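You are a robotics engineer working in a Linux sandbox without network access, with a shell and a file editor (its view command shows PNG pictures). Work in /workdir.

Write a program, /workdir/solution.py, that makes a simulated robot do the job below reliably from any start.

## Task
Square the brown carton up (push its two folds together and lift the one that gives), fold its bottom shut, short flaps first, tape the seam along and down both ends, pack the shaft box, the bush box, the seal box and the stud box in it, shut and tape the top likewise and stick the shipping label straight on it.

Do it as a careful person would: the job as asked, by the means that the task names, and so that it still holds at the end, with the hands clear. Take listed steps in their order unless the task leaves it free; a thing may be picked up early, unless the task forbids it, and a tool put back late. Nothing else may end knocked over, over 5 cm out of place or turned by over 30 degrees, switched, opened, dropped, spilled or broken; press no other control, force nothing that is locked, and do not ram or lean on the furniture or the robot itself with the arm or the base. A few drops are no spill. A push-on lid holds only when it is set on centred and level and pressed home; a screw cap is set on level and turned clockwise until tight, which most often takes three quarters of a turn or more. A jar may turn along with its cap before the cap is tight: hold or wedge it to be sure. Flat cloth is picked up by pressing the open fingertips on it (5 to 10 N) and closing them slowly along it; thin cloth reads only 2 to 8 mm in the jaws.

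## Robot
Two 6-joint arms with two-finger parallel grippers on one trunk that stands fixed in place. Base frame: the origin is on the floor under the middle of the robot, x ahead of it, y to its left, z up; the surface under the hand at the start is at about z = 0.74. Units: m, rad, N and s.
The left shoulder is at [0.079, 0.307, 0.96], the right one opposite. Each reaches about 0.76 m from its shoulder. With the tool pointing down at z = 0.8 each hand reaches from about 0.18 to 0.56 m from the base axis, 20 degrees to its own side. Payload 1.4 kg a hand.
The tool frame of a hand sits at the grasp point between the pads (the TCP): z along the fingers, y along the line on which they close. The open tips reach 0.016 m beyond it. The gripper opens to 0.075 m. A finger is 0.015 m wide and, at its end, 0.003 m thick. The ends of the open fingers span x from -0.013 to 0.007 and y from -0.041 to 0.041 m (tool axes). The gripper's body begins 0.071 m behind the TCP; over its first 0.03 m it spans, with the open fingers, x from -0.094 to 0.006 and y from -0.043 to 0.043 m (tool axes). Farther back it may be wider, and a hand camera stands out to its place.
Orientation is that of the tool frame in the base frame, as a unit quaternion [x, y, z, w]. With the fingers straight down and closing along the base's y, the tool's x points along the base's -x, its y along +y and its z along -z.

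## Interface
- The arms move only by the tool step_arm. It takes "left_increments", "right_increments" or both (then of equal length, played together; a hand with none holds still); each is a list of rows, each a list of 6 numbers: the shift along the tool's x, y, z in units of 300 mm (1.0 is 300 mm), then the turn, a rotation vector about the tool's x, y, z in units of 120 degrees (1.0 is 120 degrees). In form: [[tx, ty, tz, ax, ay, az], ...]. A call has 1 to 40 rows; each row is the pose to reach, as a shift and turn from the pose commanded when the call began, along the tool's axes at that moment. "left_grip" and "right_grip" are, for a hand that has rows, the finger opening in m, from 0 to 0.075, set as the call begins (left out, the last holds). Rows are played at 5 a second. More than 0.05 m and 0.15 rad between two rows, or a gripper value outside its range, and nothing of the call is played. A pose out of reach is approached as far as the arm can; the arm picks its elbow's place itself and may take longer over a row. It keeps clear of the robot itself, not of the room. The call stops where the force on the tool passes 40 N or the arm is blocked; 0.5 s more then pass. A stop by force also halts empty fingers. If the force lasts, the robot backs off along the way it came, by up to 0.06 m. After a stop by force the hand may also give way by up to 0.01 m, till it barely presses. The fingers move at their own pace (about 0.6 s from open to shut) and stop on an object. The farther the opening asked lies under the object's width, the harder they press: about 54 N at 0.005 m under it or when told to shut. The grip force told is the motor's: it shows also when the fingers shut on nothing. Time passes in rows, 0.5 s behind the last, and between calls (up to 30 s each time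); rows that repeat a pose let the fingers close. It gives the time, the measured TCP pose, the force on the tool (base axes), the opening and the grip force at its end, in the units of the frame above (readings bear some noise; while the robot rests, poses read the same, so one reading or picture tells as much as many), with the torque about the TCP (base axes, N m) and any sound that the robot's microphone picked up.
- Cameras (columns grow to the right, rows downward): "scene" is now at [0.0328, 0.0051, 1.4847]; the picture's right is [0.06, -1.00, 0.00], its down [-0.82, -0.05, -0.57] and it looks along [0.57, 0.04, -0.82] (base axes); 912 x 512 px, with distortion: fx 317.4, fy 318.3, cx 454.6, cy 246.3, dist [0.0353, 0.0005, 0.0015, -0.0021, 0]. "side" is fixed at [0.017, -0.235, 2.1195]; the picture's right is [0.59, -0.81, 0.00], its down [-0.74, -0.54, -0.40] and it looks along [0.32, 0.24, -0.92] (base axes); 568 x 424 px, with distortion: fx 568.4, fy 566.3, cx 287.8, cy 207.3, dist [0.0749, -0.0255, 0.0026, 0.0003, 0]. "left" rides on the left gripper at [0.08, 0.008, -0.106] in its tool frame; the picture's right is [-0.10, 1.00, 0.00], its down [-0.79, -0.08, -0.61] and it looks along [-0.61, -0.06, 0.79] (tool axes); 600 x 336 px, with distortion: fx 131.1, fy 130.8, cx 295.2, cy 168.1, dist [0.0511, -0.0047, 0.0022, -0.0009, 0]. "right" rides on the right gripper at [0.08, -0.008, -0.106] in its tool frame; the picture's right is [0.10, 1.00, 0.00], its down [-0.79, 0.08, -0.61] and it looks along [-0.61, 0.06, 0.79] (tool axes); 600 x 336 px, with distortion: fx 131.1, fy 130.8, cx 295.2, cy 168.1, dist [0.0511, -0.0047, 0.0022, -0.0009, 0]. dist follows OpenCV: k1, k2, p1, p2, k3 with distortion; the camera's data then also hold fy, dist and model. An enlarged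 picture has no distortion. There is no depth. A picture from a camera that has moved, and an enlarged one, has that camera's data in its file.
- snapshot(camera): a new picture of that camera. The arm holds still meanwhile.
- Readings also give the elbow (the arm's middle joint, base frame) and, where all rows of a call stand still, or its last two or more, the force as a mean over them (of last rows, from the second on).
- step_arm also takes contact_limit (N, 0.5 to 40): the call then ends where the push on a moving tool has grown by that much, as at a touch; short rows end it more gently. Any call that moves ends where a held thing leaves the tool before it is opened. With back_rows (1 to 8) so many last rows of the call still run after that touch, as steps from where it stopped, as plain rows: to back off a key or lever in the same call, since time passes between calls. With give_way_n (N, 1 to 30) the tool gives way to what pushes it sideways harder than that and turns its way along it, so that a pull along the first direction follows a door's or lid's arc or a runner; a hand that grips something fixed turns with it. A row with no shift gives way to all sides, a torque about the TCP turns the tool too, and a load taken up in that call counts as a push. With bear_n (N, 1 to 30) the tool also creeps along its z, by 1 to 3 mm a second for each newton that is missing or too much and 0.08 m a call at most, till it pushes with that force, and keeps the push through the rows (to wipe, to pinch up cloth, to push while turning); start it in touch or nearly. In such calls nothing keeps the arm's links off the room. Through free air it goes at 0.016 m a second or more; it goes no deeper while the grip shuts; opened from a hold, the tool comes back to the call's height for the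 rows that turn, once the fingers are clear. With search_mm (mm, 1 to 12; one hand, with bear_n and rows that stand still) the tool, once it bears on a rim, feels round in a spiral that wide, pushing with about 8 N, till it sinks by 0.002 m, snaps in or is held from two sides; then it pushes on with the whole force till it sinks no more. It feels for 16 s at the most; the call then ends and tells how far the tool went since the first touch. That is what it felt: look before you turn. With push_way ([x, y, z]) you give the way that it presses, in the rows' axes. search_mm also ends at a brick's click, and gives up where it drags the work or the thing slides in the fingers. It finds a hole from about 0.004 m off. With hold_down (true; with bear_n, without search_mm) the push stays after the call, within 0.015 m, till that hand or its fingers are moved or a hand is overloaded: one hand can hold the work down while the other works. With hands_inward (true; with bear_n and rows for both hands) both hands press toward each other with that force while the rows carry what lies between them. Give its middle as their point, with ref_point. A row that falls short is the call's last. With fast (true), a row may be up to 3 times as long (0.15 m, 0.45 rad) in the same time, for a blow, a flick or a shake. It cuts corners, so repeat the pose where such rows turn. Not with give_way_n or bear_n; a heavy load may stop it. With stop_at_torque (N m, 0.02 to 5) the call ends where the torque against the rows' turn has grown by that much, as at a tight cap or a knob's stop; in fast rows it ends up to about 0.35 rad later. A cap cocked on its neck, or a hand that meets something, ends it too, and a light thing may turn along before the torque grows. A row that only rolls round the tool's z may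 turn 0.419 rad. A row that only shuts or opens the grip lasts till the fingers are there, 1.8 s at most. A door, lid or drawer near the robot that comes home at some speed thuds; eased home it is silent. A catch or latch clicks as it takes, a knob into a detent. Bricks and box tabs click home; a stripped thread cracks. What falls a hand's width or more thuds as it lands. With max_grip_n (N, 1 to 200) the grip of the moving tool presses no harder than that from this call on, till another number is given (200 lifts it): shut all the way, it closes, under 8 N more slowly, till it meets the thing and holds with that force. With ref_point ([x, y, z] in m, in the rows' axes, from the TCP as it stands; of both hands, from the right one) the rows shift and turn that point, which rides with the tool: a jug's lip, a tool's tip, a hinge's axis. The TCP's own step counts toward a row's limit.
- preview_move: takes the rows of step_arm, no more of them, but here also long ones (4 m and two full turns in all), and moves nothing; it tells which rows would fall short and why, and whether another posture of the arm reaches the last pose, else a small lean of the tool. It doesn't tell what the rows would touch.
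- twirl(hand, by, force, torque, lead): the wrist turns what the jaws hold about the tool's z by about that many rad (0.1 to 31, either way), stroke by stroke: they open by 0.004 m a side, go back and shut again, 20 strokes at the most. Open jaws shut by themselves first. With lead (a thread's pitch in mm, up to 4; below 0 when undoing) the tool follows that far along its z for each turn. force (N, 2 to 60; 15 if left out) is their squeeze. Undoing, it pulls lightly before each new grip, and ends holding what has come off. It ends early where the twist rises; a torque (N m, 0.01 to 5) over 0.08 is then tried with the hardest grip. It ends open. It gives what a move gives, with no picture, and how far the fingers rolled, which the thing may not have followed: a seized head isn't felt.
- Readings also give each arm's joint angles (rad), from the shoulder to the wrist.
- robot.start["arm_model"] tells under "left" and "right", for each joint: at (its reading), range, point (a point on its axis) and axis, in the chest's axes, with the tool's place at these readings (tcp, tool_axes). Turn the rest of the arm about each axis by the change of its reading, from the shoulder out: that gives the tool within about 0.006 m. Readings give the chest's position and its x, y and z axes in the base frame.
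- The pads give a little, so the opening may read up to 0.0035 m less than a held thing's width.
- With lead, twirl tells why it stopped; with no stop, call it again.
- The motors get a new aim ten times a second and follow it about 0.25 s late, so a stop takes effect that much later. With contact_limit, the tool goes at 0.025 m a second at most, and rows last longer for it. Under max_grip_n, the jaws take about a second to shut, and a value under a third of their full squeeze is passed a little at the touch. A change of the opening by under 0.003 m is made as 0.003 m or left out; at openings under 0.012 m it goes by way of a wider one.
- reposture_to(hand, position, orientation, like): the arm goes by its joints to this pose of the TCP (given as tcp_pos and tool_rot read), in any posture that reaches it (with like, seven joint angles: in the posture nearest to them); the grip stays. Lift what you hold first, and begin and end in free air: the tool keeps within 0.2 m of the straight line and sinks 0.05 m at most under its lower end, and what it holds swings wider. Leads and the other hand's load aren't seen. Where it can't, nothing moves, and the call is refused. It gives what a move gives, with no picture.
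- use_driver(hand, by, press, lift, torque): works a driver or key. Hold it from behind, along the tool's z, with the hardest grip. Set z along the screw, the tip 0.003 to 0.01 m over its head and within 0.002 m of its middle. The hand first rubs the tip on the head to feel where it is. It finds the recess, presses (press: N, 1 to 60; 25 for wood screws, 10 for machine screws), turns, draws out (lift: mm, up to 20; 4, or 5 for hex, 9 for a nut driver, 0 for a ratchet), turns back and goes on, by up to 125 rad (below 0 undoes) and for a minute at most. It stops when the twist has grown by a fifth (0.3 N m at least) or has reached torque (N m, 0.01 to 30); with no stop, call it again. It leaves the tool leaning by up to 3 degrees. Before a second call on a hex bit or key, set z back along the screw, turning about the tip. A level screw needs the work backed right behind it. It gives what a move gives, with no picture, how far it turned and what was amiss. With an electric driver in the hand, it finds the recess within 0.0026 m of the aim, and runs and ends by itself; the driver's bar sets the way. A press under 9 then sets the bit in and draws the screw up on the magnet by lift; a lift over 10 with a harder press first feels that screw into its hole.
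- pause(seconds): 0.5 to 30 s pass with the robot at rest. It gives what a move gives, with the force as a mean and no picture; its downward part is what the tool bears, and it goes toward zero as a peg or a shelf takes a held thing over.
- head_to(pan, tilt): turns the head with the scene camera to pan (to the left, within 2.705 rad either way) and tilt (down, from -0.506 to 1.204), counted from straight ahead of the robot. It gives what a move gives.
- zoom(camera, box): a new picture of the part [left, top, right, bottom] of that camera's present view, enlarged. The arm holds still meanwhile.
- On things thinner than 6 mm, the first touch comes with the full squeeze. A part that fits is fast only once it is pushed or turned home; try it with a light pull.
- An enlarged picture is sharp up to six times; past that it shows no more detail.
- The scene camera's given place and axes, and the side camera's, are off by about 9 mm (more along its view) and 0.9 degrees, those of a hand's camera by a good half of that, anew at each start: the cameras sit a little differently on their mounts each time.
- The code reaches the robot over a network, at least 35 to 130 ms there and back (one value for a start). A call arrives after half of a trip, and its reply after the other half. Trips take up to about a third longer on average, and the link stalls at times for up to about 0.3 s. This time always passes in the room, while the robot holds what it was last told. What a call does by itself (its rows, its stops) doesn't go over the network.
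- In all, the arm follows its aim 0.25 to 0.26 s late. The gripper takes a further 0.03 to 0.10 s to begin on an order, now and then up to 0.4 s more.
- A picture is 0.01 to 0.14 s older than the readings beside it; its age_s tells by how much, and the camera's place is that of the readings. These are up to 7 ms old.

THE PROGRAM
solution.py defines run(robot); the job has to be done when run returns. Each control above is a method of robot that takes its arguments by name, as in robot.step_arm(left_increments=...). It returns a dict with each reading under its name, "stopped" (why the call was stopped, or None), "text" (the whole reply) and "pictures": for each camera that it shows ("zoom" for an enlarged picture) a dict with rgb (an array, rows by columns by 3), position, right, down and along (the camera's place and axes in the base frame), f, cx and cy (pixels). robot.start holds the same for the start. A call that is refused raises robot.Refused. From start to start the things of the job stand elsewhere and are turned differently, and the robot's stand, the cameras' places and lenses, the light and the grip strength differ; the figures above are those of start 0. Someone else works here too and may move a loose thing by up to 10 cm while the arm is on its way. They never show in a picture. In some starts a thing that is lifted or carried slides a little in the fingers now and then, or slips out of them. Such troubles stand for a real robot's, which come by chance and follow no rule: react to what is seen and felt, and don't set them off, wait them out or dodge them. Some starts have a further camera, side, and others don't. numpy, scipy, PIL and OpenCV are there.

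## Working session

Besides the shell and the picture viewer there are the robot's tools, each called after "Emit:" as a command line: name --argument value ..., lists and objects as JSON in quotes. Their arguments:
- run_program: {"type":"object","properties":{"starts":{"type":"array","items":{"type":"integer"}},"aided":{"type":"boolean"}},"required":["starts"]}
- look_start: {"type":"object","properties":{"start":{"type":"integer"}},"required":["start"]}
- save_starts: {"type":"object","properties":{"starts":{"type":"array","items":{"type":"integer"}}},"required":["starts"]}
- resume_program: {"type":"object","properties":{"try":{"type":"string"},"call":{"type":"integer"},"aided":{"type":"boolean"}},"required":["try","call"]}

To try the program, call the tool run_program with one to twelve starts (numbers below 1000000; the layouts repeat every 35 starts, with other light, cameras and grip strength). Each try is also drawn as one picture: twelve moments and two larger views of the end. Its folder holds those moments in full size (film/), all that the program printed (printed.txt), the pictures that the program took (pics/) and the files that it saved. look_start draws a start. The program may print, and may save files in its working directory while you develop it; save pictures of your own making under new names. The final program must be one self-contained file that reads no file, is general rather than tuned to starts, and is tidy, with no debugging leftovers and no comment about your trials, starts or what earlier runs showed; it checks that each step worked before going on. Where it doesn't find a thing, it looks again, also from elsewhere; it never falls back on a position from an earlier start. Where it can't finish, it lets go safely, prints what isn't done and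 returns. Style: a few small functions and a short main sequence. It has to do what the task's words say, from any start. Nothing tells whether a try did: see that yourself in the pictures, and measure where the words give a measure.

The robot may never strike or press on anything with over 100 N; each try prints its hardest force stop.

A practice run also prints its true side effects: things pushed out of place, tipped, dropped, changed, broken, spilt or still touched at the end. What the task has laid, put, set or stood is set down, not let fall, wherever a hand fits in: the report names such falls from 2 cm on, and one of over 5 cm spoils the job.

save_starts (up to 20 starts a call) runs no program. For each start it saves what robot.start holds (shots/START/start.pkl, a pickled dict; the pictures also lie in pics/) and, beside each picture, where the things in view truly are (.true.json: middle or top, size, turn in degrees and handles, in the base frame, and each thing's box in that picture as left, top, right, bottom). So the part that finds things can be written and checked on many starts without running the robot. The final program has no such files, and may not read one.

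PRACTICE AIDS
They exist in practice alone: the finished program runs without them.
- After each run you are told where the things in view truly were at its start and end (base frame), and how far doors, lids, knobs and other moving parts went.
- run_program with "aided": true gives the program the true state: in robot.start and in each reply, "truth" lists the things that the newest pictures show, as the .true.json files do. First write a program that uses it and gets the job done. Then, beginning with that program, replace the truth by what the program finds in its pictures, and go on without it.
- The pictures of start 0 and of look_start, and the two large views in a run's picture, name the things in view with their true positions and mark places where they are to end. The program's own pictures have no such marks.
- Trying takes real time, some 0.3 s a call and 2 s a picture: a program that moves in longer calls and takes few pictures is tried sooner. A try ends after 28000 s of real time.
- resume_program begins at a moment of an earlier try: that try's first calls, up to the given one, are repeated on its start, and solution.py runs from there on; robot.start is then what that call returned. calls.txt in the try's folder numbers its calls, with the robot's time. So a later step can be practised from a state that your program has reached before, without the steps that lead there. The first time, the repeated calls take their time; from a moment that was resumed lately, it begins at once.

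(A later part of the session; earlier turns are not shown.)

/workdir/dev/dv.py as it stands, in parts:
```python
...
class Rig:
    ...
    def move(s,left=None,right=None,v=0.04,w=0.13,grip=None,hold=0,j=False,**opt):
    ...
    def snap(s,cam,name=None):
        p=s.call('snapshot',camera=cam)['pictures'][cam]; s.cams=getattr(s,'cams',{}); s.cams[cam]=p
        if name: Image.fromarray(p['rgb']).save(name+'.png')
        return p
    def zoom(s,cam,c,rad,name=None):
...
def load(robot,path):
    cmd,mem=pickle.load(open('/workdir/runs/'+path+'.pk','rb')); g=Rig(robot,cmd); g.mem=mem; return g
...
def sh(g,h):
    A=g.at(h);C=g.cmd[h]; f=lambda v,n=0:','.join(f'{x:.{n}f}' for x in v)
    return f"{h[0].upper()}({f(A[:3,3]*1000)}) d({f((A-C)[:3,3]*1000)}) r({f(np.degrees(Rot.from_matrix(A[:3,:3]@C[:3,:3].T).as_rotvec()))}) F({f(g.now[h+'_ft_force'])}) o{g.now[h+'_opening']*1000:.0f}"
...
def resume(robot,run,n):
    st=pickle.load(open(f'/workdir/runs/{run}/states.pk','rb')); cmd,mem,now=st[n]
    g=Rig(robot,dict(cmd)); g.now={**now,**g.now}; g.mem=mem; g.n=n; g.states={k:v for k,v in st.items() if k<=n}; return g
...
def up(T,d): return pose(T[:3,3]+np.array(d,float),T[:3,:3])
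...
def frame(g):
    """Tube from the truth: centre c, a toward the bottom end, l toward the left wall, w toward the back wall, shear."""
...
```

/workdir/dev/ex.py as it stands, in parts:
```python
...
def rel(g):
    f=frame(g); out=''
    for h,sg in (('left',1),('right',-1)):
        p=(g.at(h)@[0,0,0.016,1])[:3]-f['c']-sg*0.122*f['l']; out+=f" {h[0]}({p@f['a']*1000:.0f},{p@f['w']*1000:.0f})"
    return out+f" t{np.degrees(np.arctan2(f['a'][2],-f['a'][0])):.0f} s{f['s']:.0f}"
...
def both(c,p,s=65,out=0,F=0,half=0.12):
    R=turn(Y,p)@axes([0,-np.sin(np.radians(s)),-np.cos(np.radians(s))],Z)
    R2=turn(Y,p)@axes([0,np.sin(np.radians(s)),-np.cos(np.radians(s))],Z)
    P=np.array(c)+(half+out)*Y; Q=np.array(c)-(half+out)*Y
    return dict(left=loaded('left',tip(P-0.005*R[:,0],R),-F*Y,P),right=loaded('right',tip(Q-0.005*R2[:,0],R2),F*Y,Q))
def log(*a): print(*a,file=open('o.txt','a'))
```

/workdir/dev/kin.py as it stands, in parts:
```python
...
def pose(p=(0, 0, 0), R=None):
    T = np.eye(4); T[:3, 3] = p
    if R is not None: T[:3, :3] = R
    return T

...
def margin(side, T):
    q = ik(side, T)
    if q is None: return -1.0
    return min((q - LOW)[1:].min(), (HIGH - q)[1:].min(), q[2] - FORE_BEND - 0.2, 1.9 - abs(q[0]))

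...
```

View /workdir/runs/035_start25/film.png

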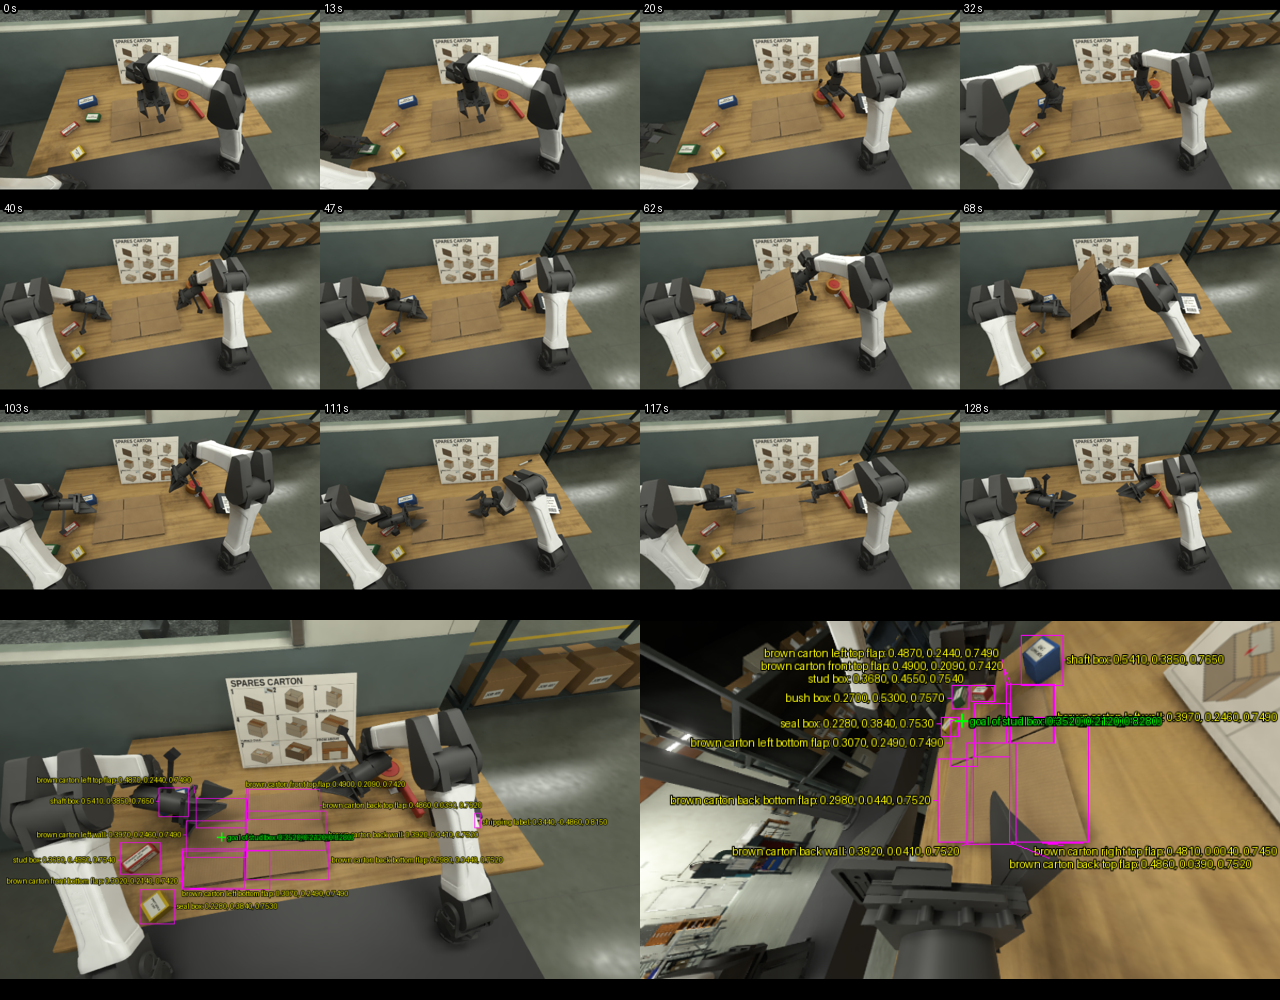

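```bash
cd /workdir && cat runs/035_start25/calls.txt | cut -c1-100 | sed -n 10,34p; python3 - <<'EOF'
import pickle,sys; sys.path.insert(0,'dev')
from dv import *
st=pickle.load(open('runs/035_start25/states.pk','rb'))
for n in range(14,30):
    cmd,mem,now=st[n]; o=''
    for h in('left','right'):
        A=pose(now[h+'_tcp_pos'],Rot.from_quat(now[h+'_tool_rot']).as_matrix()); o+=f" {((A@[0,0,.016,1])[:3]*1000).round(0)} cmd {((cmd[h]@[0,0,.016,1])[:3]*1000).round(0)}"
    print(n,o)
EOF
```

```text
10 26.4 s step_arm
11 27.9 s step_arm
12 29.4 s step_arm
13 32.1 s step_arm
14 32.2 s snapshot
15 35.6 s step_arm
16 37.0 s step_arm
17 39.8 s step_arm
18 41.5 s step_arm
19 43.1 s step_arm
20 46.7 s step_arm
21 48.2 s step_arm
22 49.6 s step_arm
23 52.4 s step_arm
24 54.0 s step_arm
25 55.6 s step_arm
26 62.4 s step_arm
27 68.0 s step_arm
28 98.6 s pause
29 100.2 s step_arm
30 102.7 s step_arm
31 102.8 s snapshot
32 103.8 s step_arm
33 108.4 s step_arm
34 109.6 s step_arm
14  [392. 247. 860.] cmd [394. 249. 860.] [ 393. -189.  857.] cmd [ 394. -191.  860.]
15  [394. 251. 742.] cmd [393. 251. 740.] [ 391. -191.  747.] cmd [ 393. -193.  744.]
16  [395. 240. 740.] cmd [393. 235. 740.] [ 393. -179.  744.] cmd [ 393. -177.  744.]
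17  [392. 227. 747.] cmd [375. 170. 776.] [ 390. -170.  746.] cmd [ 377. -114.  788.]
18  [392. 227. 747.] cmd [375. 170. 776.] [ 390. -170.  754.] cmd [ 377. -114.  800.]
19  [392. 227. 747.] cmd [375. 170. 776.] [ 390. -170.  768.] cmd [ 377. -115.  812.]
20  [392. 248. 767.] cmd [393. 250. 770.] [ 391. -192.  772.] cmd [ 393. -192.  774.]
21  [393. 250. 743.] cmd [394. 251. 740.] [ 394. -191.  742.] cmd [ 394. -193.  741.]
22  [395. 238. 740.] cmd [394. 235. 740.] [ 397. -180.  741.] cmd [ 394. -177.  741.]
23  [392. 228. 742.] cmd [376. 170. 776.] [ 390. -169.  745.] cmd [ 378. -114.  785.]
24  [392. 228. 742.] cmd [376. 170. 776.] [ 389. -169.  754.] cmd [ 378. -114.  797.]
25  [393. 228. 742.] cmd [376. 170. 776.] [ 389. -167.  771.] cmd [ 378. -115.  809.]
26  [393. 233. 739.] cmd [391. 235. 734.] [399.  -4. 921.] cmd [393.   5. 919.]
27  [411. 235. 748.] cmd [391. 229. 738.] [390. 110. 861.] cmd [390. 115. 858.]
28  [411. 235. 748.] cmd [391. 229. 738.] [390. 111. 862.] cmd [390. 115. 858.]
29  [411. 235. 749.] cmd [391. 229. 738.] [390.  44. 923.] cmd [390.  45. 930.]
```

```bash
cd /workdir && for r in 023 024 025 026 027 029 030 031 032 033; do d=$(ls -d runs/${r}_*|head -1); echo "== $d"; tail -n +1 $d/calls.txt | awk '{printf "%s:%s ",$1,$2}' | tail -c 330; echo; cut -c1-70 $d/printed.txt | grep -v '^  ' | head -12 | tr '\n' ';' | cut -c1-600; echo; done
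```

```text
== runs/023_start31
1:1.8 2:4.2 3:4.2 4:5.2 5:6.6 6:10.9 7:15.3 8:17.2 9:21.4 10:25.5 11:26.7 12:28.7 13:30.0 14:34.2 15:38.4 16:40.5 17:42.9 18:46.1 19:47.4 20:49.5 21:50.9 22:55.1 23:59.3 24:61.6 
hold #3 L(353,224,762) d(4,-3,32) r(-1,-0,0) F(-4,0,23) o0 | bw178 lw2;down [-0.2  0.1 -0.6] y20 z792 [ 0.2 -0.1  1.1] y-70 z788 [ -2.9   9.3;x45 [ 0.1  1.1 -0.8] y7 z786 [-0.2 -1.1  1.4] y-81 z783 [0. 0. 0.] y-8;

== runs/024_start31
37:94.9 38:96.1 39:99.2 40:101.6 41:103.4 42:106.3 43:108.9 44:112.7 45:113.8 46:116.2 47:119.0 48:120.8 49:123.8 50:126.3 51:129.9 52:131.1 53:132.6 54:135.2 55:136.9 56:139.9 57:142.5 58:146.1 59:147.2 60:153.3 61:155.7 62:157.4 63:160.4 64:163.0 65:166.8 66:167.9 67:175.3 68:177.9 69:179.6 70:182.6 71:185.2 72:189.1 73:190.2 
hold #3 L(397,284,758) d(4,-11,40) r(-4,0,2) F(1,2,18) o0 | bw178 lw2 ;35 0 0 [-0.57  0.   -0.82] [  6.   6. -20.][ 3. -2.] [  1.   4. -13.][;35 45 0 [-0.41 -0.41 -0.82] [  9.   1. -19.][21. -1.] [-4.  2. -6.][4.;35 -45 0 [-0.41  0.41 -0.82] [  6.   6. -18.][ 2. -1.] [  0.   5. -13.;35 90 0 [-0.   -0.57 -0.82] [  7.   0. -15.][29.  1.] [-5.  1. -5.][-2;35 -90 0 [-0.    0.57 -0.82] [  5.   7. -16.][ 1. -0.] [ -1.   4. -11.;20 0 0 [-0.34  0.   -0.94] [  5.   2. -15.][ 3. -3.] [-1.  2. -9.][-2.;50 0 0 [-0.77  0.   -0.64] [  1.   1. -11.][28. -0.] [-1.  0. -9.][-21;35 0 0.03 [-0.57  0.   -0.82] [ 

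== runs/025_start31
3:47.8 24:47.8 25:47.9 26:48.2 27:50.0 28:51.0 29:52.0 30:53.6 31:55.4 32:57.2 33:59.0 34:59.0 35:60.8 36:62.4 37:64.0 38:65.5 39:66.9 40:97.5 41:97.5 42:99.6 43:110.1 44:120.7 45:131.3 46:134.1 47:134.2 48:149.8 49:165.3 50:168.5 51:168.6 52:169.8 53:170.8 54:170.8 55:172.8 56:175.0 57:177.2 58:179.4 59:181.7 60:183.9 61:184.0 
pre #51 L(350,315,865) d(-1,-0,2) r(0,0,-0) F(-1,-2,2) o75 R(351,-37,8;touch #52 L(351,278,861) d(-0,3,-1) r(0,1,-0) F(0,6,-3) o75 R(350,3,86;sq #53 L(350,275,861) d(4,11,-3) r(1,-1,1) F(2,10,-2) o75 R(350,4,865);up #55 L(349,275,919) d(3,10,-5) r(2,-2,1) F(3,13,-3) o75 R(352,4,918);over #56 L(376,166,925) d(9,11,-3) r(1,-1,3) F(0,10,1) o75 R(377,-105,;p-40 #57 L(376,164,928) d(6,9,-3) r(1,-1,2) F(-1,6,-2) o75 R(379,-105,;p-20 #58 L(372,156,933) d(0,2,0) r(-0,0,0) F(-4,-3,1) o75 R(372,-94,93;p0 #59 L(374,154,934) d(-1,-0,1) r(-0,-0,0) F(2,2,0) o75 R(374,-94,937;p20 #60 L(378,155,935) d(0,1,2) 

== runs/026_start31
.4 37:64.0 38:65.5 39:66.9 40:97.5 41:97.5 42:99.6 43:110.1 44:120.7 45:131.3 46:134.1 47:134.2 48:149.8 49:165.3 50:168.5 51:168.6 52:169.8 53:170.8 54:170.8 55:172.8 56:175.0 57:175.0 58:176.1 59:177.4 60:178.7 61:179.9 62:181.0 63:182.4 64:183.7 65:184.9 66:186.1 67:187.2 68:188.4 69:189.7 70:190.9 71:192.4 72:193.6 73:194.7 
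 l(19,2,0) l(-20,-65,-1) r(-1,28,3) a[-1.  0.  0.] 89.5 [ 0. -9.  1.] ;-58.0  l(20,2,1) l(-19,-66,-1) r(-0,28,2) a[-1.    0.    0.05] 89.1 [ ;-55.5  l(20,3,-0) l(-19,-65,-1) r(0,28,2) a[-1.   -0.01  0.09] 88.8 [ ;-53.0  l(19,2,-1) l(-19,-66,-2) r(0,27,2) a[-0.99 -0.01  0.14] 88.5 [ ;-50.5  l(20,3,-0) l(-19,-65,-1) r(-0,27,2) a[-0.98 -0.01  0.18] 88.9 [;-48.0  l(19,3,0) l(-20,-65,-0) r(0,26,3) a[-0.98 -0.01  0.21] 88.9 [ 0;-45.5  l(20,3,0) l(-19,-65,-1) r(-0,25,3) a[-0.97 -0.01  0.26] 88.2 [ ;-43.0  l(19,3,-0) l(-20,-64,-1) r(-0,25,2) a[-0.96 -0.01  0.29] 88.2 [;-40.5  l(19,2,-1) l(-20,-65,-1) 

== runs/027_start101
1:1.6 2:1.7 3:5.2 4:6.6 5:9.5 
Traceback (most recent call last):;KeyError: 'carton';

== runs/029_start66
1:1.6 2:1.6 3:5.0 4:6.3 5:9.1 6:10.7 7:12.2 8:19.0 9:24.6 10:55.2 11:56.7 12:59.5 13:59.5 14:59.6 15:63.8 16:65.2 17:66.2 18:66.2 19:67.8 20:70.1 21:71.5 22:73.1 23:74.4 24:75.8 25:77.2 26:78.5 27:79.9 28:81.5 
sq  l(2,19) r(-1,25) t0 s91;up  l(2,21) r(-1,26) t-1 s89;over  l(-2,22) r(-2,21) t1 s88;-50  l(-3,21) r(-2,19) t12 s88;-40  l(-2,20) r(9,37) t21 s91;-30  l(7,96) r(-15,104) t0 s91;-20  l(6,98) r(-13,104) t0 s91;-10  l(6,98) r(-14,103) t0 s91;0  l(4,98) r(-14,105) t0 s91;10  l(4,97) r(-15,106) t0 s91;20  l(3,97) r(-17,107) t0 s92;

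== runs/030_start66
1:1.6 2:1.6 3:5.0 4:6.3 5:9.1 6:10.7 7:12.2 8:19.0 9:24.6 10:55.2 11:56.7 12:59.5 13:59.5 14:59.6 15:63.8 16:65.2 17:66.2 18:66.2 19:67.8 20:70.1 21:71.5 22:71.5 23:72.5 24:73.5 25:74.5 26:74.5 27:74.9 28:75.1 29:75.3 30:76.3 31:77.2 32:78.2 33:79.2 34:80.1 35:81.2 36:82.3 37:83.2 38:84.5 39:85.5 40:86.4 
over  l(-2,22) r(-3,20) t1 s88;-55  l(-3,22) r(-3,19) t6 s88;-50  l(-2,22) r(-3,18) t12 s88;-45  l(-2,21) r(-3,16) t16 s87;-40  l(-2,20) r(-2,17) t20 s87;-35  l(-12,84) r(-31,121) t2 s93;-30  l(-2,120) r(-52,126) t0 s86;-25  l(-2,123) r(-51,126) t0 s86;-20  l(-3,122) r(-51,126) t0 s86;-15  l(-3,123) r(-52,126) t0 s86;-10  l(-3,123) r(-52,127) t0 s86;-5  l(-3,123) r(-52,125) t0 s86;

== runs/031_start31
1:97.5 42:99.6 43:110.1 44:120.7 45:131.3 46:134.1 47:134.2 48:149.8 49:165.3 50:168.5 51:168.6 52:169.8 53:171.0 54:171.1 55:172.7 56:174.7 57:176.9 58:179.2 59:181.4 60:183.6 61:183.7 62:184.9 63:188.9 64:190.0 65:191.0 66:191.1 67:191.2 68:193.5 69:194.8 70:196.2 71:197.7 72:199.3 73:200.7 74:202.1 75:203.4 76:204.9 77:205.0 
sq  l(-6,-3) r(-1,1) t0 s89;over  l(-7,-1) r(-0,3) t1 s88;-40  l(-9,-5) r(-25,87) t0 s116;-30  l(-13,1) r(-25,92) t0 s116;-20  l(-14,8) r(-26,95) t0 s116;-10  l(-20,9) r(-27,96) t0 s116;0  l(-29,14) r(-28,96) t0 s114;10  l(-38,17) r(-31,98) t0 s114;20  l(-47,19) r(-34,103) t0 s113;30  l(-55,21) r(-36,107) t0 s113;

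== runs/032_start31
134.1 47:134.2 48:149.8 49:165.3 50:168.5 51:168.6 52:169.8 53:171.0 54:171.1 55:172.7 56:174.7 57:176.9 58:179.2 59:181.4 60:183.6 61:183.7 62:184.9 63:189.0 64:190.1 65:191.5 66:191.6 67:193.6 68:194.3 69:195.2 70:196.0 71:196.9 72:197.6 73:198.4 74:199.3 75:200.1 76:200.8 77:201.6 78:202.4 79:203.2 80:203.9 81:204.7 82:204.8 
sq  l(-5,-2) r(0,1) t0 s88;over  l(-5,-1) r(-0,3) t1 s86;-48  l(-5,32) r(31,-77) t2 s50 #68 L(377,141,916) d(2,4,-7) r(1,-0,1) ;-46  l(6,65) r(36,-62) t-14 s47 #69 L(377,139,919) d(1,2,-4) r(1,0,1) ;-44  l(9,86) r(30,-58) t1 s52 #70 L(375,139,919) d(-1,2,-4) r(0,0,1) F;-42  l(8,87) r(32,-57) t2 s52 #71 L(378,140,921) d(1,3,-3) r(1,0,0) F(;-40  l(8,86) r(31,-58) t2 s52 #72 L(377,139,922) d(0,2,-2) r(0,0,0) F(;-38  l(8,86) r(31,-59) t3 s52 #73 L(378,138,923) d(0,1,-1) r(0,-0,0) F;-36  l(8,85) r(32,-61) t3 s52 #74 L(378,138,923) d(-0,1,-1) r(0,0,0) F;-34  l(7,85) r(33,-61) t3 s52 #75 L(378,138,92

== runs/033_start31
168.6 52:169.8 53:171.0 54:171.1 55:172.7 56:174.7 57:176.9 58:179.2 59:181.4 60:183.6 61:183.7 62:184.9 63:189.0 64:190.1 65:190.9 66:191.0 67:192.9 68:193.7 69:194.7 70:195.5 71:196.2 72:197.0 73:197.8 74:198.5 75:199.3 76:200.2 77:200.9 78:201.7 79:202.5 80:203.3 81:204.1 82:204.9 83:205.7 84:206.4 85:207.4 86:208.2 87:208.2 
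sq  l(-6,-2) r(-0,0) t0 s89;over  l(-8,-0) r(-0,2) t1 s88;
```

```bash
cd /workdir && cat > solution.py <<'EOF'
import sys; sys.path.insert(0,'/workdir/dev')
from ex import *
def run(robot):
    g=resume(robot,'033_start31',67); g.lax=1; F=4; c2=np.array([0.40,0.03,0.915])
    def go(tag,c,p,s=65):
        g.move(**both(c,p,s=s,F=F)); log(tag,p,rel(g),sh(g,'left'),sh(g,'right'),g.now['time'])
    g.snap('scene')
    for i in range(4): go('still',c2,-50)
    for d in (X,-X,Y,-Y,Z,-Z): go('shift',c2+0.02*d,-50)
    for p in (-50,-52,-54,-56,-58,-60,-56,-52,-50,-48,-46,-44,-42,-40): go('turn',c2,p)
    g.end()
EOF
```

```text
(no output)
```

Emit:
resume_program --try "033_start31" --call 67 --aided true

```text
start 31: the program ran to its end; ended at 212 s after 25 calls; force stops 0; side effects: spares carton right is still touched; spares carton left is still touched; spares carton left bottom is still touched; picture: runs/036_start31/film.png
truly, at the start (base frame, m): brown carton middle [0.357, 0.168, 0.742], turned -90.0 degrees; shaft box middle [0.648, 0.315, 0.765], turned 13.0 degrees; brown carton inside top [0.313, 0.167, 0.828], turned -90.0 degrees; bush box middle [0.5, 0.406, 0.757], turned 10.0 degrees; seal box middle [0.57, 0.203, 0.753], turned 54.0 degrees; stud box middle [0.367, 0.39, 0.754], turned -4.0 degrees; shipping label middle [0.3, -0.462, 0.815], turned -118.0 degrees; brown carton back bottom flap middle [0.265, -0.003, 0.752], turned to 0.0 degrees (shut 90.0, open 0.0); brown carton back wall middle [0.359, -0.002, 0.752], turned to 178.0 degrees (shut 90.0, open 0.0); brown carton left bottom flap middle [0.267, 0.202, 0.749], turned to 0.0 degrees (shut 90.0, open 0.0); brown carton left wall middle [0.357, 0.203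, 0.749], turned to 2.0 degrees (shut 90.0, open 0.0); brown carton back top flap middle [0.452, -0.001, 0.752], turned to 0.0 degrees (shut 90.0, open 0.0); brown carton front bottom flap middle [0.264, 0.167, 0.742], turned to 0.0 degrees (shut 90.0, open 0.0); brown carton left top flap middle [0.447, 0.204, 0.749], turned to 0.0 degrees (shut 90.0, open 0.0); brown carton front top flap middle [0.451, 0.168, 0.742], turned to 0.0 degrees (shut 90.0, open 0.0); red tape gun middle [0.48, -0.273, 0.769], turned 5.0 degrees
truly, at the end (base frame, m): brown carton middle [0.401, 0.007, 0.759], turned -97.0 degrees; shaft box middle [0.648, 0.315, 0.765], turned 13.0 degrees; bush box middle [0.5, 0.406, 0.757], turned 10.0 degrees; seal box middle [0.57, 0.203, 0.753], turned 54.0 degrees; stud box middle [0.366, 0.389, 0.754], turned -4.0 degrees; shipping label middle [0.3, -0.462, 0.815], turned -118.0 degrees; brown carton left wall middle [0.417, 0.139, 0.863], turned to 107.0 degrees (shut 90.0, open 0.0); brown carton right wall middle [0.389, -0.1, 0.828], turned to 107.0 degrees (shut 90.0, open 0.0); brown carton left bottom flap middle [0.327, 0.149, 0.863], turned to 0.0 degrees (shut 90.0, open 0.0); brown carton right top flap middle [0.478, -0.111, 0.828], turned to 0.0 degrees (shut 90.0, open 0.0); brown carton left top flap middle [0.506, 0.128, 0.863], turned to 0.3 degrees (shut 90.0, open 0.0); brown carton right bottom flap middle [0.299, -0.09, 0.828], turned to -0.0 degrees (shut 90.0, open 0.0); brown carton back wall middle [0.404, 0.032, 0.931], turned to 73.0 degrees (shut 90.0, open 0.0); brown carton back bottom flap middle [0.311, 0.043, 0.931], turned to 0.2 degrees (shut 90.0, open 0.0); brown carton back top flap middle [0.497, 0.021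, 0.931], turned to 0.4 degrees (shut 90.0, open 0.0); brown carton front top flap middle [0.494, -0.004, 0.76], turned to 0.9 degrees (shut 90.0, open 0.0)
truly, parts that move: brown carton back bottom flap turns from 90 (shut) to 0 (open) degrees: 0 at the start, 0 to 0.2 on the way, 0.2 at the end; brown carton back wall turns from 90 (shut) to 0 (open) degrees: 178 at the start, 72.4 to 178 on the way, 73 at the end; brown carton left bottom flap turns from 90 (shut) to 0 (open) degrees: 0 at the start, 0 to 0 on the way, 0 at the end; brown carton left wall turns from 90 (shut) to 0 (open) degrees: 2 at the start, 2 to 107.6 on the way, 107 at the end; brown carton back top flap turns from 90 (shut) to 0 (open) degrees: 0 at the start, 0 to 0.4 on the way, 0.4 at the end; brown carton front bottom flap turns from 90 (shut) to 0 (open) degrees: 0 at the start, 0 to 0 on the way, 0 at the end; brown carton left top flap turns from 90 (shut) to 0 (open) degrees: 0 at the start, 0 to 0.3 on the way, 0.3 at the end; brown carton front top flap turns from 90 (shut) to 0 (open) degrees: 0 at the start, 0 to 0.9 on the way, 0.9 at the end
```

```bash
cd /workdir && cut -c1-170 runs/036_start31/o.txt
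```

```text
still -50  l(-7,-1) r(-1,2) t1 s88 L(396,167,912) d(2,7,-6) r(1,0,2) F(-1,4,-2) o75 R(397,-107,912) d(3,-6,-6) r(-1,0,-2) F(-0,-3,-2) o75 193.8
still -50  l(-7,-2) r(-1,2) t1 s88 L(396,167,912) d(2,7,-6) r(1,0,2) F(1,3,-2) o75 R(397,-107,912) d(3,-6,-6) r(-1,0,-2) F(0,-4,-3) o75 194.6
still -50  l(-7,-2) r(-1,2) t1 s88 L(396,167,912) d(2,7,-6) r(1,0,2) F(1,4,-2) o75 R(397,-107,912) d(3,-6,-6) r(-1,0,-2) F(0,-3,-1) o75 195.3
still -50  l(-7,-2) r(-1,2) t1 s88 L(396,167,912) d(2,7,-6) r(1,0,2) F(-0,4,-2) o75 R(397,-107,912) d(3,-6,-6) r(-1,0,-2) F(1,-3,-2) o75 196.1
shift -50  l(-7,-2) r(-1,1) t0 s88 L(417,167,916) d(3,8,-1) r(1,-1,2) F(-3,3,0) o75 R(418,-106,917) d(5,-6,-1) r(-1,-0,-2) F(-3,-3,2) o75 196.9
shift -50  l(-7,-1) r(-2,2) t1 s88 L(378,166,913) d(4,4,-5) r(1,0,1) F(4,7,-4) o75 R(380,-108,914) d(7,-7,-5) r(-1,1,-2) F(5,-5,-4) o75 197.7
shift -50  l(-7,-3) r(-0,2) t1 s88 L(398,185,914) d(4,4,-3) r(1,-0,2) F(-1,0,-3) o75 R(398,-88,916) d(5,-8,-2) r(-0,0,-2) F(-4,-5,2) o75 198.4
shift -50  l(-7,-1) r(-1,2) t1 s89 L(398,148,913) d(4,7,-5) r(1,0,2) F(2,6,-0) o75 R(397,-126,911) d(4,-5,-7) r(-1,0,-2) F(3,-2,-4) o75 199.4
shift -50  l(-7,-1) r(-0,2) t1 s88 L(398,165,931) d(4,5,-6) r(1,-0,2) F(1,1,-4) o75 R(398,-108,931) d(5,-7,-7) r(-1,1,-2) F(-1,-4,-3) o75 200.2
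shift -50  l(-6,-1) r(-1,1) t1 s88 L(398,166,895) d(4,6,-3) r(1,-0,2) F(-2,3,2) o75 R(398,-107,896) d(5,-7,-2) r(-1,0,-2) F(-1,-5,4) o75 201.1
turn -50  l(-7,-0) r(-1,1) t2 s88 L(396,166,911) d(3,5,-6) r(1,0,2) F(1,3,-3) o75 R(397,-108,913) d(4,-7,-5) r(-1,1,-2) F(2,-4,-4) o75 201.9
turn -52  l(-7,-0) r(-0,1) t-1 s88 L(398,166,913) d(5,5,-4) r(1,1,2) F(1,4,-1) o75 R(399,-107,915) d(6,-7,-3) r(-1,1,-2) F(-3,-4,2) o75 202.7
turn -54  l(-7,-1) r(-1,1) t-3 s88 L(398,166,915) d(5,5,-3) r(1,-0,2) F(1,6,-1) o75 R(399,-108,916) d(6,-7,-1) r(-1,0,-2) F(0,-5,1) o75 203.4
turn -56  l(-7,-1) r(-2,1) t-5 s88 L(398,166,915) d(4,5,-2) r(1,0,2) F(4,6,-3) o75 R(400,-107,916) d(7,-7,-2) r(-1,0,-2) F(-0,-5,1) o75 204.3
turn -58  l(-7,-1) r(-1,3) t-6 s88 L(397,166,914) d(3,5,-3) r(1,1,2) F(-2,3,0) o75 R(400,-108,916) d(7,-7,-2) r(-1,1,-2) F(-0,-3,-0) o75 205.1
turn -60  l(-7,0) r(-2,2) t-9 s88 L(398,166,914) d(4,5,-3) r(1,0,2) F(-0,4,-0) o75 R(400,-108,916) d(6,-7,-2) r(-1,1,-2) F(-2,-4,4) o75 205.8
turn -56  l(-6,0) r(-2,3) t-5 s88 L(396,166,911) d(3,5,-6) r(1,0,1) F(-0,2,-4) o75 R(397,-107,912) d(4,-7,-6) r(-1,1,-2) F(1,-2,-3) o75 206.6
turn -52  l(-7,-1) r(-1,2) t-1 s88 L(396,166,913) d(2,5,-5) r(1,0,1) F(4,5,-3) o75 R(397,-108,912) d(4,-7,-6) r(-1,1,-2) F(1,-3,-2) o75 207.5
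turn -50  l(-6,-1) r(-1,2) t1 s88 L(396,166,913) d(2,5,-5) r(1,0,1) F(-0,3,-2) o75 R(398,-107,912) d(4,-7,-6) r(-1,1,-2) F(-1,-2,-2) o75 208.3
turn -48  l(-8,-2) r(12,83) t-1 s101 L(396,166,912) d(2,5,-5) r(1,0,1) F(-2,-0,-0) o75 R(397,-106,913) d(4,-5,-5) r(-1,0,-2) F(1,-0,-3) o75 209.1
turn -46  l(-9,-1) r(8,84) t0 s104 L(396,163,914) d(2,2,-4) r(1,0,1) F(0,2,-1) o75 R(396,-104,914) d(2,-3,-4) r(-1,0,-1) F(3,-1,-4) o75 209.8
turn -44  l(-9,-1) r(7,85) t0 s105 L(394,163,914) d(0,2,-4) r(1,-0,1) F(0,2,-1) o75 R(396,-104,915) d(2,-3,-3) r(-0,-0,-1) F(-3,0,0) o75 210.7
turn -42  l(20,43) r(-9,86) t0 s108 L(397,165,915) d(2,4,-3) r(1,-0,1) F(1,3,-1) o75 R(395,-104,915) d(1,-3,-3) r(-1,-0,-1) F(-2,-2,0) o75 211.4
turn -40  l(17,46) r(-9,87) t0 s107 L(397,165,915) d(2,4,-3) r(1,-0,1) F(-1,1,-2) o75 R(394,-103,917) d(0,-3,-2) r(-0,0,-0) F(-4,-2,-1) o75 212.2
```

```bash
cd /workdir && cat > solution.py <<'EOF'
import sys; sys.path.insert(0,'/workdir/dev')
from ex import *
def run(robot):
    g=resume(robot,'022_start31',60); g.lax=1; F=6; g.snap('scene')
    c=frame(g)['c']; c[2]=0.829; p0=-30
    g.move(left=up(g.cmd['left'],[0,0.05,0.01]),right=up(g.cmd['right'],[0,-0.09,0.01]))
    b=both(c,p0,out=0.04)
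    g.move(left=[up(both(c,p0,s=55,out=0.05)['left'],[0,0,0.05]),b['left']],right=[up(both(c,p0,s=55,out=0.05)['right'],[0,0,0.08]),b['right']],grip={'right':0.075},j=True)
    g.move(**both(c,p0),v=0.015); g.move(**both(c,p0,F=F),v=0.01); g.snap('scene'); print('sq',rel(g))
    c2=np.array([0.38,0.0,0.915])
    g.move(**both(c2,p0,F=F),v=0.015); print('over',rel(g))
    for p in np.arange(p0+5,51,5):
        g.move(**both(c2,p,F=F)); log(p,rel(g),sh(g,'left'),sh(g,'right'))
    g.zoom('scene',c2,0.25,'b')
    g.end()
EOF
```

```text
(no output)
```

Emit:
resume_program --try "022_start31" --call 60 --aided true

```text
start 31: the program ran to its end; ended at 206 s after 24 calls; force stops 0; side effects: spares carton right top is still touched; spares carton left top is still touched; picture: runs/037_start31/film.png
truly, at the start (base frame, m): brown carton middle [0.357, 0.168, 0.742], turned -90.0 degrees; shaft box middle [0.648, 0.315, 0.765], turned 13.0 degrees; brown carton inside top [0.313, 0.167, 0.828], turned -90.0 degrees; bush box middle [0.5, 0.406, 0.757], turned 10.0 degrees; seal box middle [0.57, 0.203, 0.753], turned 54.0 degrees; stud box middle [0.367, 0.39, 0.754], turned -4.0 degrees; shipping label middle [0.3, -0.462, 0.815], turned -118.0 degrees; brown carton back bottom flap middle [0.265, -0.003, 0.752], turned to 0.0 degrees (shut 90.0, open 0.0); brown carton back wall middle [0.359, -0.002, 0.752], turned to 178.0 degrees (shut 90.0, open 0.0); brown carton left bottom flap middle [0.267, 0.202, 0.749], turned to 0.0 degrees (shut 90.0, open 0.0); brown carton left wall middle [0.357, 0.203, 0.749], turned to 2.0 degrees (shut 90.0, open 0.0); brown carton back top flap middle [0.452, -0.001, 0.752], turned to 0.0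 degrees (shut 90.0, open 0.0); brown carton front bottom flap middle [0.264, 0.167, 0.742], turned to 0.0 degrees (shut 90.0, open 0.0); brown carton left top flap middle [0.447, 0.204, 0.749], turned to 0.0 degrees (shut 90.0, open 0.0); brown carton front top flap middle [0.451, 0.168, 0.742], turned to 0.0 degrees (shut 90.0, open 0.0); red tape gun middle [0.48, -0.273, 0.769], turned 5.0 degrees
truly, at the end (base frame, m): brown carton middle [0.349, 0.034, 0.742], turned -91.0 degrees; shaft box middle [0.648, 0.315, 0.765], turned 13.0 degrees; bush box middle [0.5, 0.406, 0.757], turned 10.0 degrees; seal box middle [0.57, 0.203, 0.753], turned 54.0 degrees; stud box middle [0.366, 0.389, 0.754], turned -4.0 degrees; shipping label middle [0.3, -0.462, 0.815], turned -118.0 degrees; brown carton right top flap middle [0.437, -0.102, 0.827], turned to 5.9 degrees (shut 90.0, open 0.0); brown carton left top flap middle [0.442, 0.136, 0.827], turned to 2.3 degrees (shut 90.0, open 0.0); brown carton right wall middle [0.347, -0.104, 0.827], turned to 79.0 degrees (shut 90.0, open 0.0); brown carton left wall middle [0.352, 0.14, 0.828], turned to 79.0 degrees (shut 90.0, open 0.0); brown carton back top flap middle [0.444, 0.0, 0.912], turned to 0.4 degrees (shut 90.0, open 0.0); brown carton back wall middle [0.35, 0.002, 0.913], turned to 101.0 degrees (shut 90.0, open 0.0); brown carton left bottom flap middle [0.263, 0.142, 0.829], turned to 0.0 degrees (shut 90.0, open 0.0); brown carton right bottom flap middle [0.257, -0.102, 0.828], turned to -0.0 degrees (shut 90.0, open 0.0); brown carton back bottom flap middle [0.257, 0.004, 0.914], turned to 0.2 degrees (shut 90.0, open 0.0); brown carton front top flap middle [0.443, 0.032, 0.742], turned to 0.7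 degrees (shut 90.0, open 0.0)
truly, parts that move: brown carton back bottom flap turns from 90 (shut) to 0 (open) degrees: 0 at the start, 0 to 0.2 on the way, 0.2 at the end; brown carton back wall turns from 90 (shut) to 0 (open) degrees: 178 at the start, 88.1 to 178 on the way, 101 at the end; brown carton left bottom flap turns from 90 (shut) to 0 (open) degrees: 0 at the start, 0 to 0 on the way, 0 at the end; brown carton left wall turns from 90 (shut) to 0 (open) degrees: 2 at the start, 2 to 91.9 on the way, 79 at the end; brown carton back top flap turns from 90 (shut) to 0 (open) degrees: 0 at the start, 0 to 0.4 on the way, 0.4 at the end; brown carton front bottom flap turns from 90 (shut) to 0 (open) degrees: 0 at the start, 0 to 0 on the way, 0 at the end; brown carton left top flap turns from 90 (shut) to 0 (open) degrees: 0 at the start, 0 to 2.3 on the way, 2.3 at the end; brown carton front top flap turns from 90 (shut) to 0 (open) degrees: 0 at the start, 0 to 0.8 on the way, 0.7 at the end
sq  l(-2,-7) r(-2,0) t0 s90
over  l(-19,86) r(5,45) t0 s70
```

```bash
cd /workdir && cut -c1-170 runs/037_start31/o.txt
```

```text
-25  l(-21,89) r(-0,48) t0 s70 L(374,131,922) d(1,3,2) r(-0,-0,0) F(-3,0,0) o75 R(375,-132,917) d(1,-3,-3) r(-1,-0,-1) F(-2,-2,-1) o75
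-20  l(-22,90) r(-3,50) t0 s69 L(375,131,922) d(1,3,2) r(-0,-0,0) F(4,3,-0) o75 R(375,-132,918) d(1,-3,-2) r(-1,-0,-1) F(-2,-2,-1) o75
-15  l(-22,89) r(-9,54) t0 s70 L(375,131,922) d(1,3,2) r(-0,-0,0) F(-6,-1,3) o75 R(375,-132,919) d(1,-3,-1) r(-1,-0,-1) F(-2,-1,0) o75
-10  l(-23,90) r(-13,56) t0 s71 L(376,131,922) d(1,3,2) r(-0,-0,0) F(-4,-1,2) o75 R(376,-132,920) d(1,-3,-1) r(-1,-1,-1) F(-2,-1,-0) o75
-5  l(-23,90) r(-18,59) t0 s72 L(377,131,923) d(1,3,2) r(-0,-0,0) F(-4,-2,2) o75 R(376,-132,919) d(0,-3,-2) r(-1,-1,-1) F(-6,1,1) o75
0  l(-24,89) r(-22,61) t0 s72 L(377,132,922) d(1,3,1) r(0,-0,1) F(-6,-2,2) o75 R(377,-132,919) d(1,-4,-2) r(-1,-0,-0) F(-5,-0,1) o75
5  l(-26,91) r(-31,80) t0 s78 L(378,131,924) d(2,2,3) r(-0,-1,0) F(-5,-2,2) o75 R(376,-132,919) d(0,-3,-1) r(-1,-0,-0) F(-3,0,-1) o75
10  l(-27,92) r(-30,91) t0 s80 L(380,130,925) d(3,2,5) r(-1,-1,0) F(-4,-2,1) o75 R(378,-130,922) d(1,-2,2) r(0,-1,-1) F(-6,2,1) o75
15  l(-29,94) r(-31,93) t0 s80 L(381,130,927) d(4,2,7) r(-1,-1,0) F(-1,1,1) o75 R(379,-130,924) d(2,-2,3) r(0,-1,-1) F(-3,1,1) o75
20  l(-29,97) r(-31,94) t0 s79 L(382,130,930) d(4,2,10) r(-2,-2,1) F(-0,1,2) o75 R(380,-131,925) d(2,-2,5) r(1,-1,-1) F(-0,-2,1) o75
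25  l(-31,99) r(-33,95) t0 s79 L(384,130,932) d(6,2,12) r(-2,-2,1) F(-5,-2,3) o75 R(382,-131,926) d(4,-3,6) r(1,-1,-1) F(-1,-1,3) o75
30  l(-32,102) r(-34,96) t0 s79 L(386,130,934) d(8,1,15) r(-3,-3,1) F(-4,-2,4) o75 R(383,-132,925) d(4,-3,6) r(1,-1,-1) F(0,-2,1) o75
35  l(-33,104) r(-34,98) t1 s79 L(388,130,936) d(9,2,17) r(-3,-3,2) F(-4,-2,6) o75 R(384,-132,927) d(5,-3,8) r(1,-2,-2) F(3,-3,0) o75
40  l(-34,106) r(-34,100) t1 s79 L(390,130,938) d(10,1,19) r(-3,-4,2) F(-2,1,4) o75 R(385,-132,929) d(6,-4,10) r(1,-2,-2) F(-4,-1,3) o75
45  l(-36,109) r(-35,102) t1 s79 L(392,130,940) d(12,1,21) r(-3,-3,3) F(-2,2,6) o75 R(387,-132,930) d(7,-4,12) r(1,-2,-2) F(-5,-2,4) o74
50  l(-38,111) r(-37,104) t1 s79 L(395,129,941) d(15,1,22) r(-3,-4,4) F(-3,0,6) o75 R(389,-132,932) d(9,-4,14) r(2,-2,-3) F(2,-4,4) o74
```

```bash
cd /workdir && cut -c1-200 runs/024_start31/printed.txt; ls runs/024_start31; cat runs/024_start31/solution.py 2>/dev/null | head -30
```

```text
hold #3 L(397,284,758) d(4,-11,40) r(-4,0,2) F(1,2,18) o0 | bw178 lw2 [0.357, 0.168, 0.742] -90.0 0
35 0 0 [-0.57  0.   -0.82] [  6.   6. -20.][ 3. -2.] [  1.   4. -13.][-1.  2.] [  5.  12. -25.][1. 5.] [ 2. -4. -8.][ 4. -5.]
35 45 0 [-0.41 -0.41 -0.82] [  9.   1. -19.][21. -1.] [-4.  2. -6.][4. 3.] [  4.   5. -15.][6. 4.] [  6.  -2. -14.][ 9. -3.]
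35 -45 0 [-0.41  0.41 -0.82] [  6.   6. -18.][ 2. -1.] [  0.   5. -13.][-1.  2.] [  5.  14. -25.][0. 4.] [ 1. -5. -6.][ 3. -7.]
35 90 0 [-0.   -0.57 -0.82] [  7.   0. -15.][29.  1.] [-5.  1. -5.][-2.  4.] [  5.   4. -14.][-0.  5.] [  7.  -3. -14.][ 6. -3.]
35 -90 0 [-0.    0.57 -0.82] [  5.   7. -16.][ 1. -0.] [ -1.   4. -11.][-0.  2.] [  4.  18. -25.][1. 6.] [ 1. -4. -6.][  5. -16.]
20 0 0 [-0.34  0.   -0.94] [  5.   2. -15.][ 3. -3.] [-1.  2. -9.][-2.  2.] [  2.   6. -15.][-1.  4.] [ 2. -4. -9.][ 2. -5.]
50 0 0 [-0.77  0.   -0.64] [  1.   1. -11.][28. -0.] [-1.  0. -9.][-21.  -2.] [  1.   2. -11.][ 0. 39.] [-1. -1. -8.][  5. -39.]
35 0 0.03 [-0.57  0.   -0.82] [  7.   6. -22.][ 4. -3.] [  0.   4. -13.][-0.  2.] [  5.  11. -25.][2. 5.] [ 2. -3. -9.][ 4. -6.]
15 180 0 [ 0.26 -0.   -0.97] [ 3.  2. -9.][ 1. -1.] [-2.  2. -9.][-3.  2.] [ -0.   9. -14.][-1.  5.] [ 1. -5. -5.][  1. -11.]
35 135 0 [ 0.41 -0.41 -0.82] [  7.  -1. -14.][24.  0.] [-5.  1. -7.][-4.  3.] [  3.   5. -11.][-1.  4.] [  7.  -5. -13.][ 7. -3.]
calls.txt
film
film.png
log.pk
pics
printed.txt
solution.py
states.pk
import sys; sys.path.insert(0,'/workdir/dev')
from dv import *
def run(robot):
    g=Rig(robot); g.lax=1; P=np.array([0.40,0.26,0.751]); 
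    RL=turn(X,-30)@DOWN
    g.move(left=tip(P+0.05*Z,RL),right=tip([0.40,-0.06,0.85],DOWN),grip={'left':0,'right':0})
    g.move(left=loaded('left',tip(P,RL),-20*Z,P),v=0.01); g.snap('scene'); line(g,'hold','l')
    Q=np.array([0.42,-0.05,0.754])
    for tilt,az,o in ((35,0,0),(35,45,0),(35,-45,0),(35,90,0),(35,-90,0),(20,0,0),(50,0,0),(35,0,0.03),(15,180,0),(35,135,0)):
        # az: which side of the finger is lowest (0: +x edge, 90: +y face)
        best=max((turn(Z,a)@DOWN@turn([np.sin(np.radians(az)),-np.cos(np.radians(az)),0],tilt) for a in range(-180,180,10)),key=lambda R:margin('right',tip(Q,R))+0.3*(R[0,2]*0.7+R[1,2]*0.7))
        R=best; out=[]
        g.move(right=tip(Q+0.06*Z,R),grip={'right':o},j=True)
        g.move(right=loaded('right',tip(Q,R),-8*Z,Q),v=0.01); t0=(g.at('right')@[0,0,0.016,1])[:3]
        for d in (0.03*X,-0.03*X,0.04*Y,-0.04*Y):
            g.move(right=loaded('right',tip(Q+d,R),-8*Z,Q+d),v=0.005); t=(g.at('right')@[0,0,0.016,1])[:3]; out.append(f"{push(g,'right').round(0)}{((t-t0)*1000).round(0)[:2]}")
        print(tilt,az,o,R[2].round(2),*out); g.move(right=tip(Q+0.06*Z,R))
    g.end()
```

```bash
cd /workdir && python3 - <<'EOF'
import sys; sys.path.insert(0,'dev')
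from ex import *
for c in ([0.357,0.025,0.829],[0.42,0.025,0.915],[0.38,0.025,0.915]):
  for s in (76,80):
    print(c,s,[(p,round(margin('left',both(c,p,s)['left']),2),round(margin('right',both(c,p,s)['right']),2)) for p in (-90,-70,-45,-20,0,20)])
print(ik('left',both([0.357,0.025,0.829],-70,78)['left']),ik('right',both([0.357,0.025,0.829],-70,78)['right']))
EOF
cat > solution.py <<'EOF'
import sys; sys.path.insert(0,'/workdir/dev')
from ex import *
def run(robot):
    g=resume(robot,'022_start31',60); g.lax=1; F=6; g.snap('scene'); S=78
    c=frame(g)['c']; c[2]=0.833; p0=-70
    g.move(left=up(g.cmd['left'],[0,0.05,0.01]),right=up(g.cmd['right'],[0,-0.09,0.01]))
    b=both(c,p0,s=S,out=0.025)
    g.move(left=[up(both(c,-50,s=60,out=0.05)['left'],[0,0,0.05]),b['left']],right=[up(both(c,-50,s=60,out=0.05)['right'],[0,0,0.08]),b['right']],grip={'right':0.075},j=True)
    g.move(**both(c,p0,s=S),v=0.015); g.move(**both(c,p0,s=S,F=F),v=0.01); g.snap('scene'); print('sq',rel(g)); g.zoom('scene',c,0.3,'a')
    c2=np.array([0.40,0.025,0.915])
    g.move(**both(c2,p0,s=S,F=F),v=0.015); print('over',rel(g))
    for p in np.arange(p0+10,21,10):
        seq=[both(c2,q,s=S,F=F) for q in np.arange(p-7.5,p+1,2.5)]
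        g.move(left=[b['left'] for b in seq],right=[b['right'] for b in seq]); log(p,rel(g),sh(g,'left'),sh(g,'right'))
    g.zoom('scene',c2,0.3,'b')
    g.end()
EOF
```

```text
[0.357, 0.025, 0.829] 76 [(-90, np.float64(-0.38), np.float64(-0.39)), (-70, np.float64(0.11), np.float64(-0.04)), (-45, np.float64(0.15), np.float64(0.25)), (-20, np.float64(0.2), np.float64(0.23)), (0, np.float64(0.23), np.float64(0.22)), (20, np.float64(0.27), np.float64(0.2))]
[0.357, 0.025, 0.829] 80 [(-90, np.float64(-0.33), np.float64(-0.33)), (-70, np.float64(0.05), np.float64(-0.03)), (-45, np.float64(0.09), np.float64(0.18)), (-20, np.float64(0.14), np.float64(0.17)), (0, np.float64(0.17), np.float64(0.15)), (20, np.float64(0.2), np.float64(0.13))]
[0.42, 0.025, 0.915] 76 [(-90, np.float64(0.09), np.float64(0.08)), (-70, np.float64(0.13), np.float64(0.25)), (-45, np.float64(0.16), np.float64(0.24)), (-20, np.float64(0.19), np.float64(0.23)), (0, np.float64(0.23), np.float64(0.21)), (20, np.float64(0.26), np.float64(0.2))]
[0.42, 0.025, 0.915] 80 [(-90, np.float64(0.05), np.float64(0.12)), (-70, np.float64(0.06), np.float64(0.18)), (-45, np.float64(0.09), np.float64(0.17)), (-20, np.float64(0.13), np.float64(0.16)), (0, np.float64(0.16), np.float64(0.15)), (20, np.float64(0.19), np.float64(0.13))]
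[0.38, 0.025, 0.915] 76 [(-90, np.float64(-0.04), np.float64(-0.04)), (-70, np.float64(0.12), np.float64(0.26)), (-45, np.float64(0.15), np.float64(0.25)), (-20, np.float64(0.2), np.float64(0.23)), (0, np.float64(0.23), np.float64(0.21)), (20, np.float64(0.26), np.float64(0.2))]
[0.38, 0.025, 0.915] 80 [(-90, np.float64(0.0), np.float64(-0.0)), (-70, np.float64(0.05), np.float64(0.19)), (-45, np.float64(0.09), np.float64(0.18)), (-20, np.float64(0.13), np.float64(0.16)), (0, np.float64(0.17), np.float64(0.15)), (20, np.float64(0.2), np.float64(0.13))]
[ 0.1092  0.904   2.3848 -1.036  -1.4577 -1.234 ] [ 0.0535  1.0206  2.3978 -1.5677  1.3105  1.6419]
```

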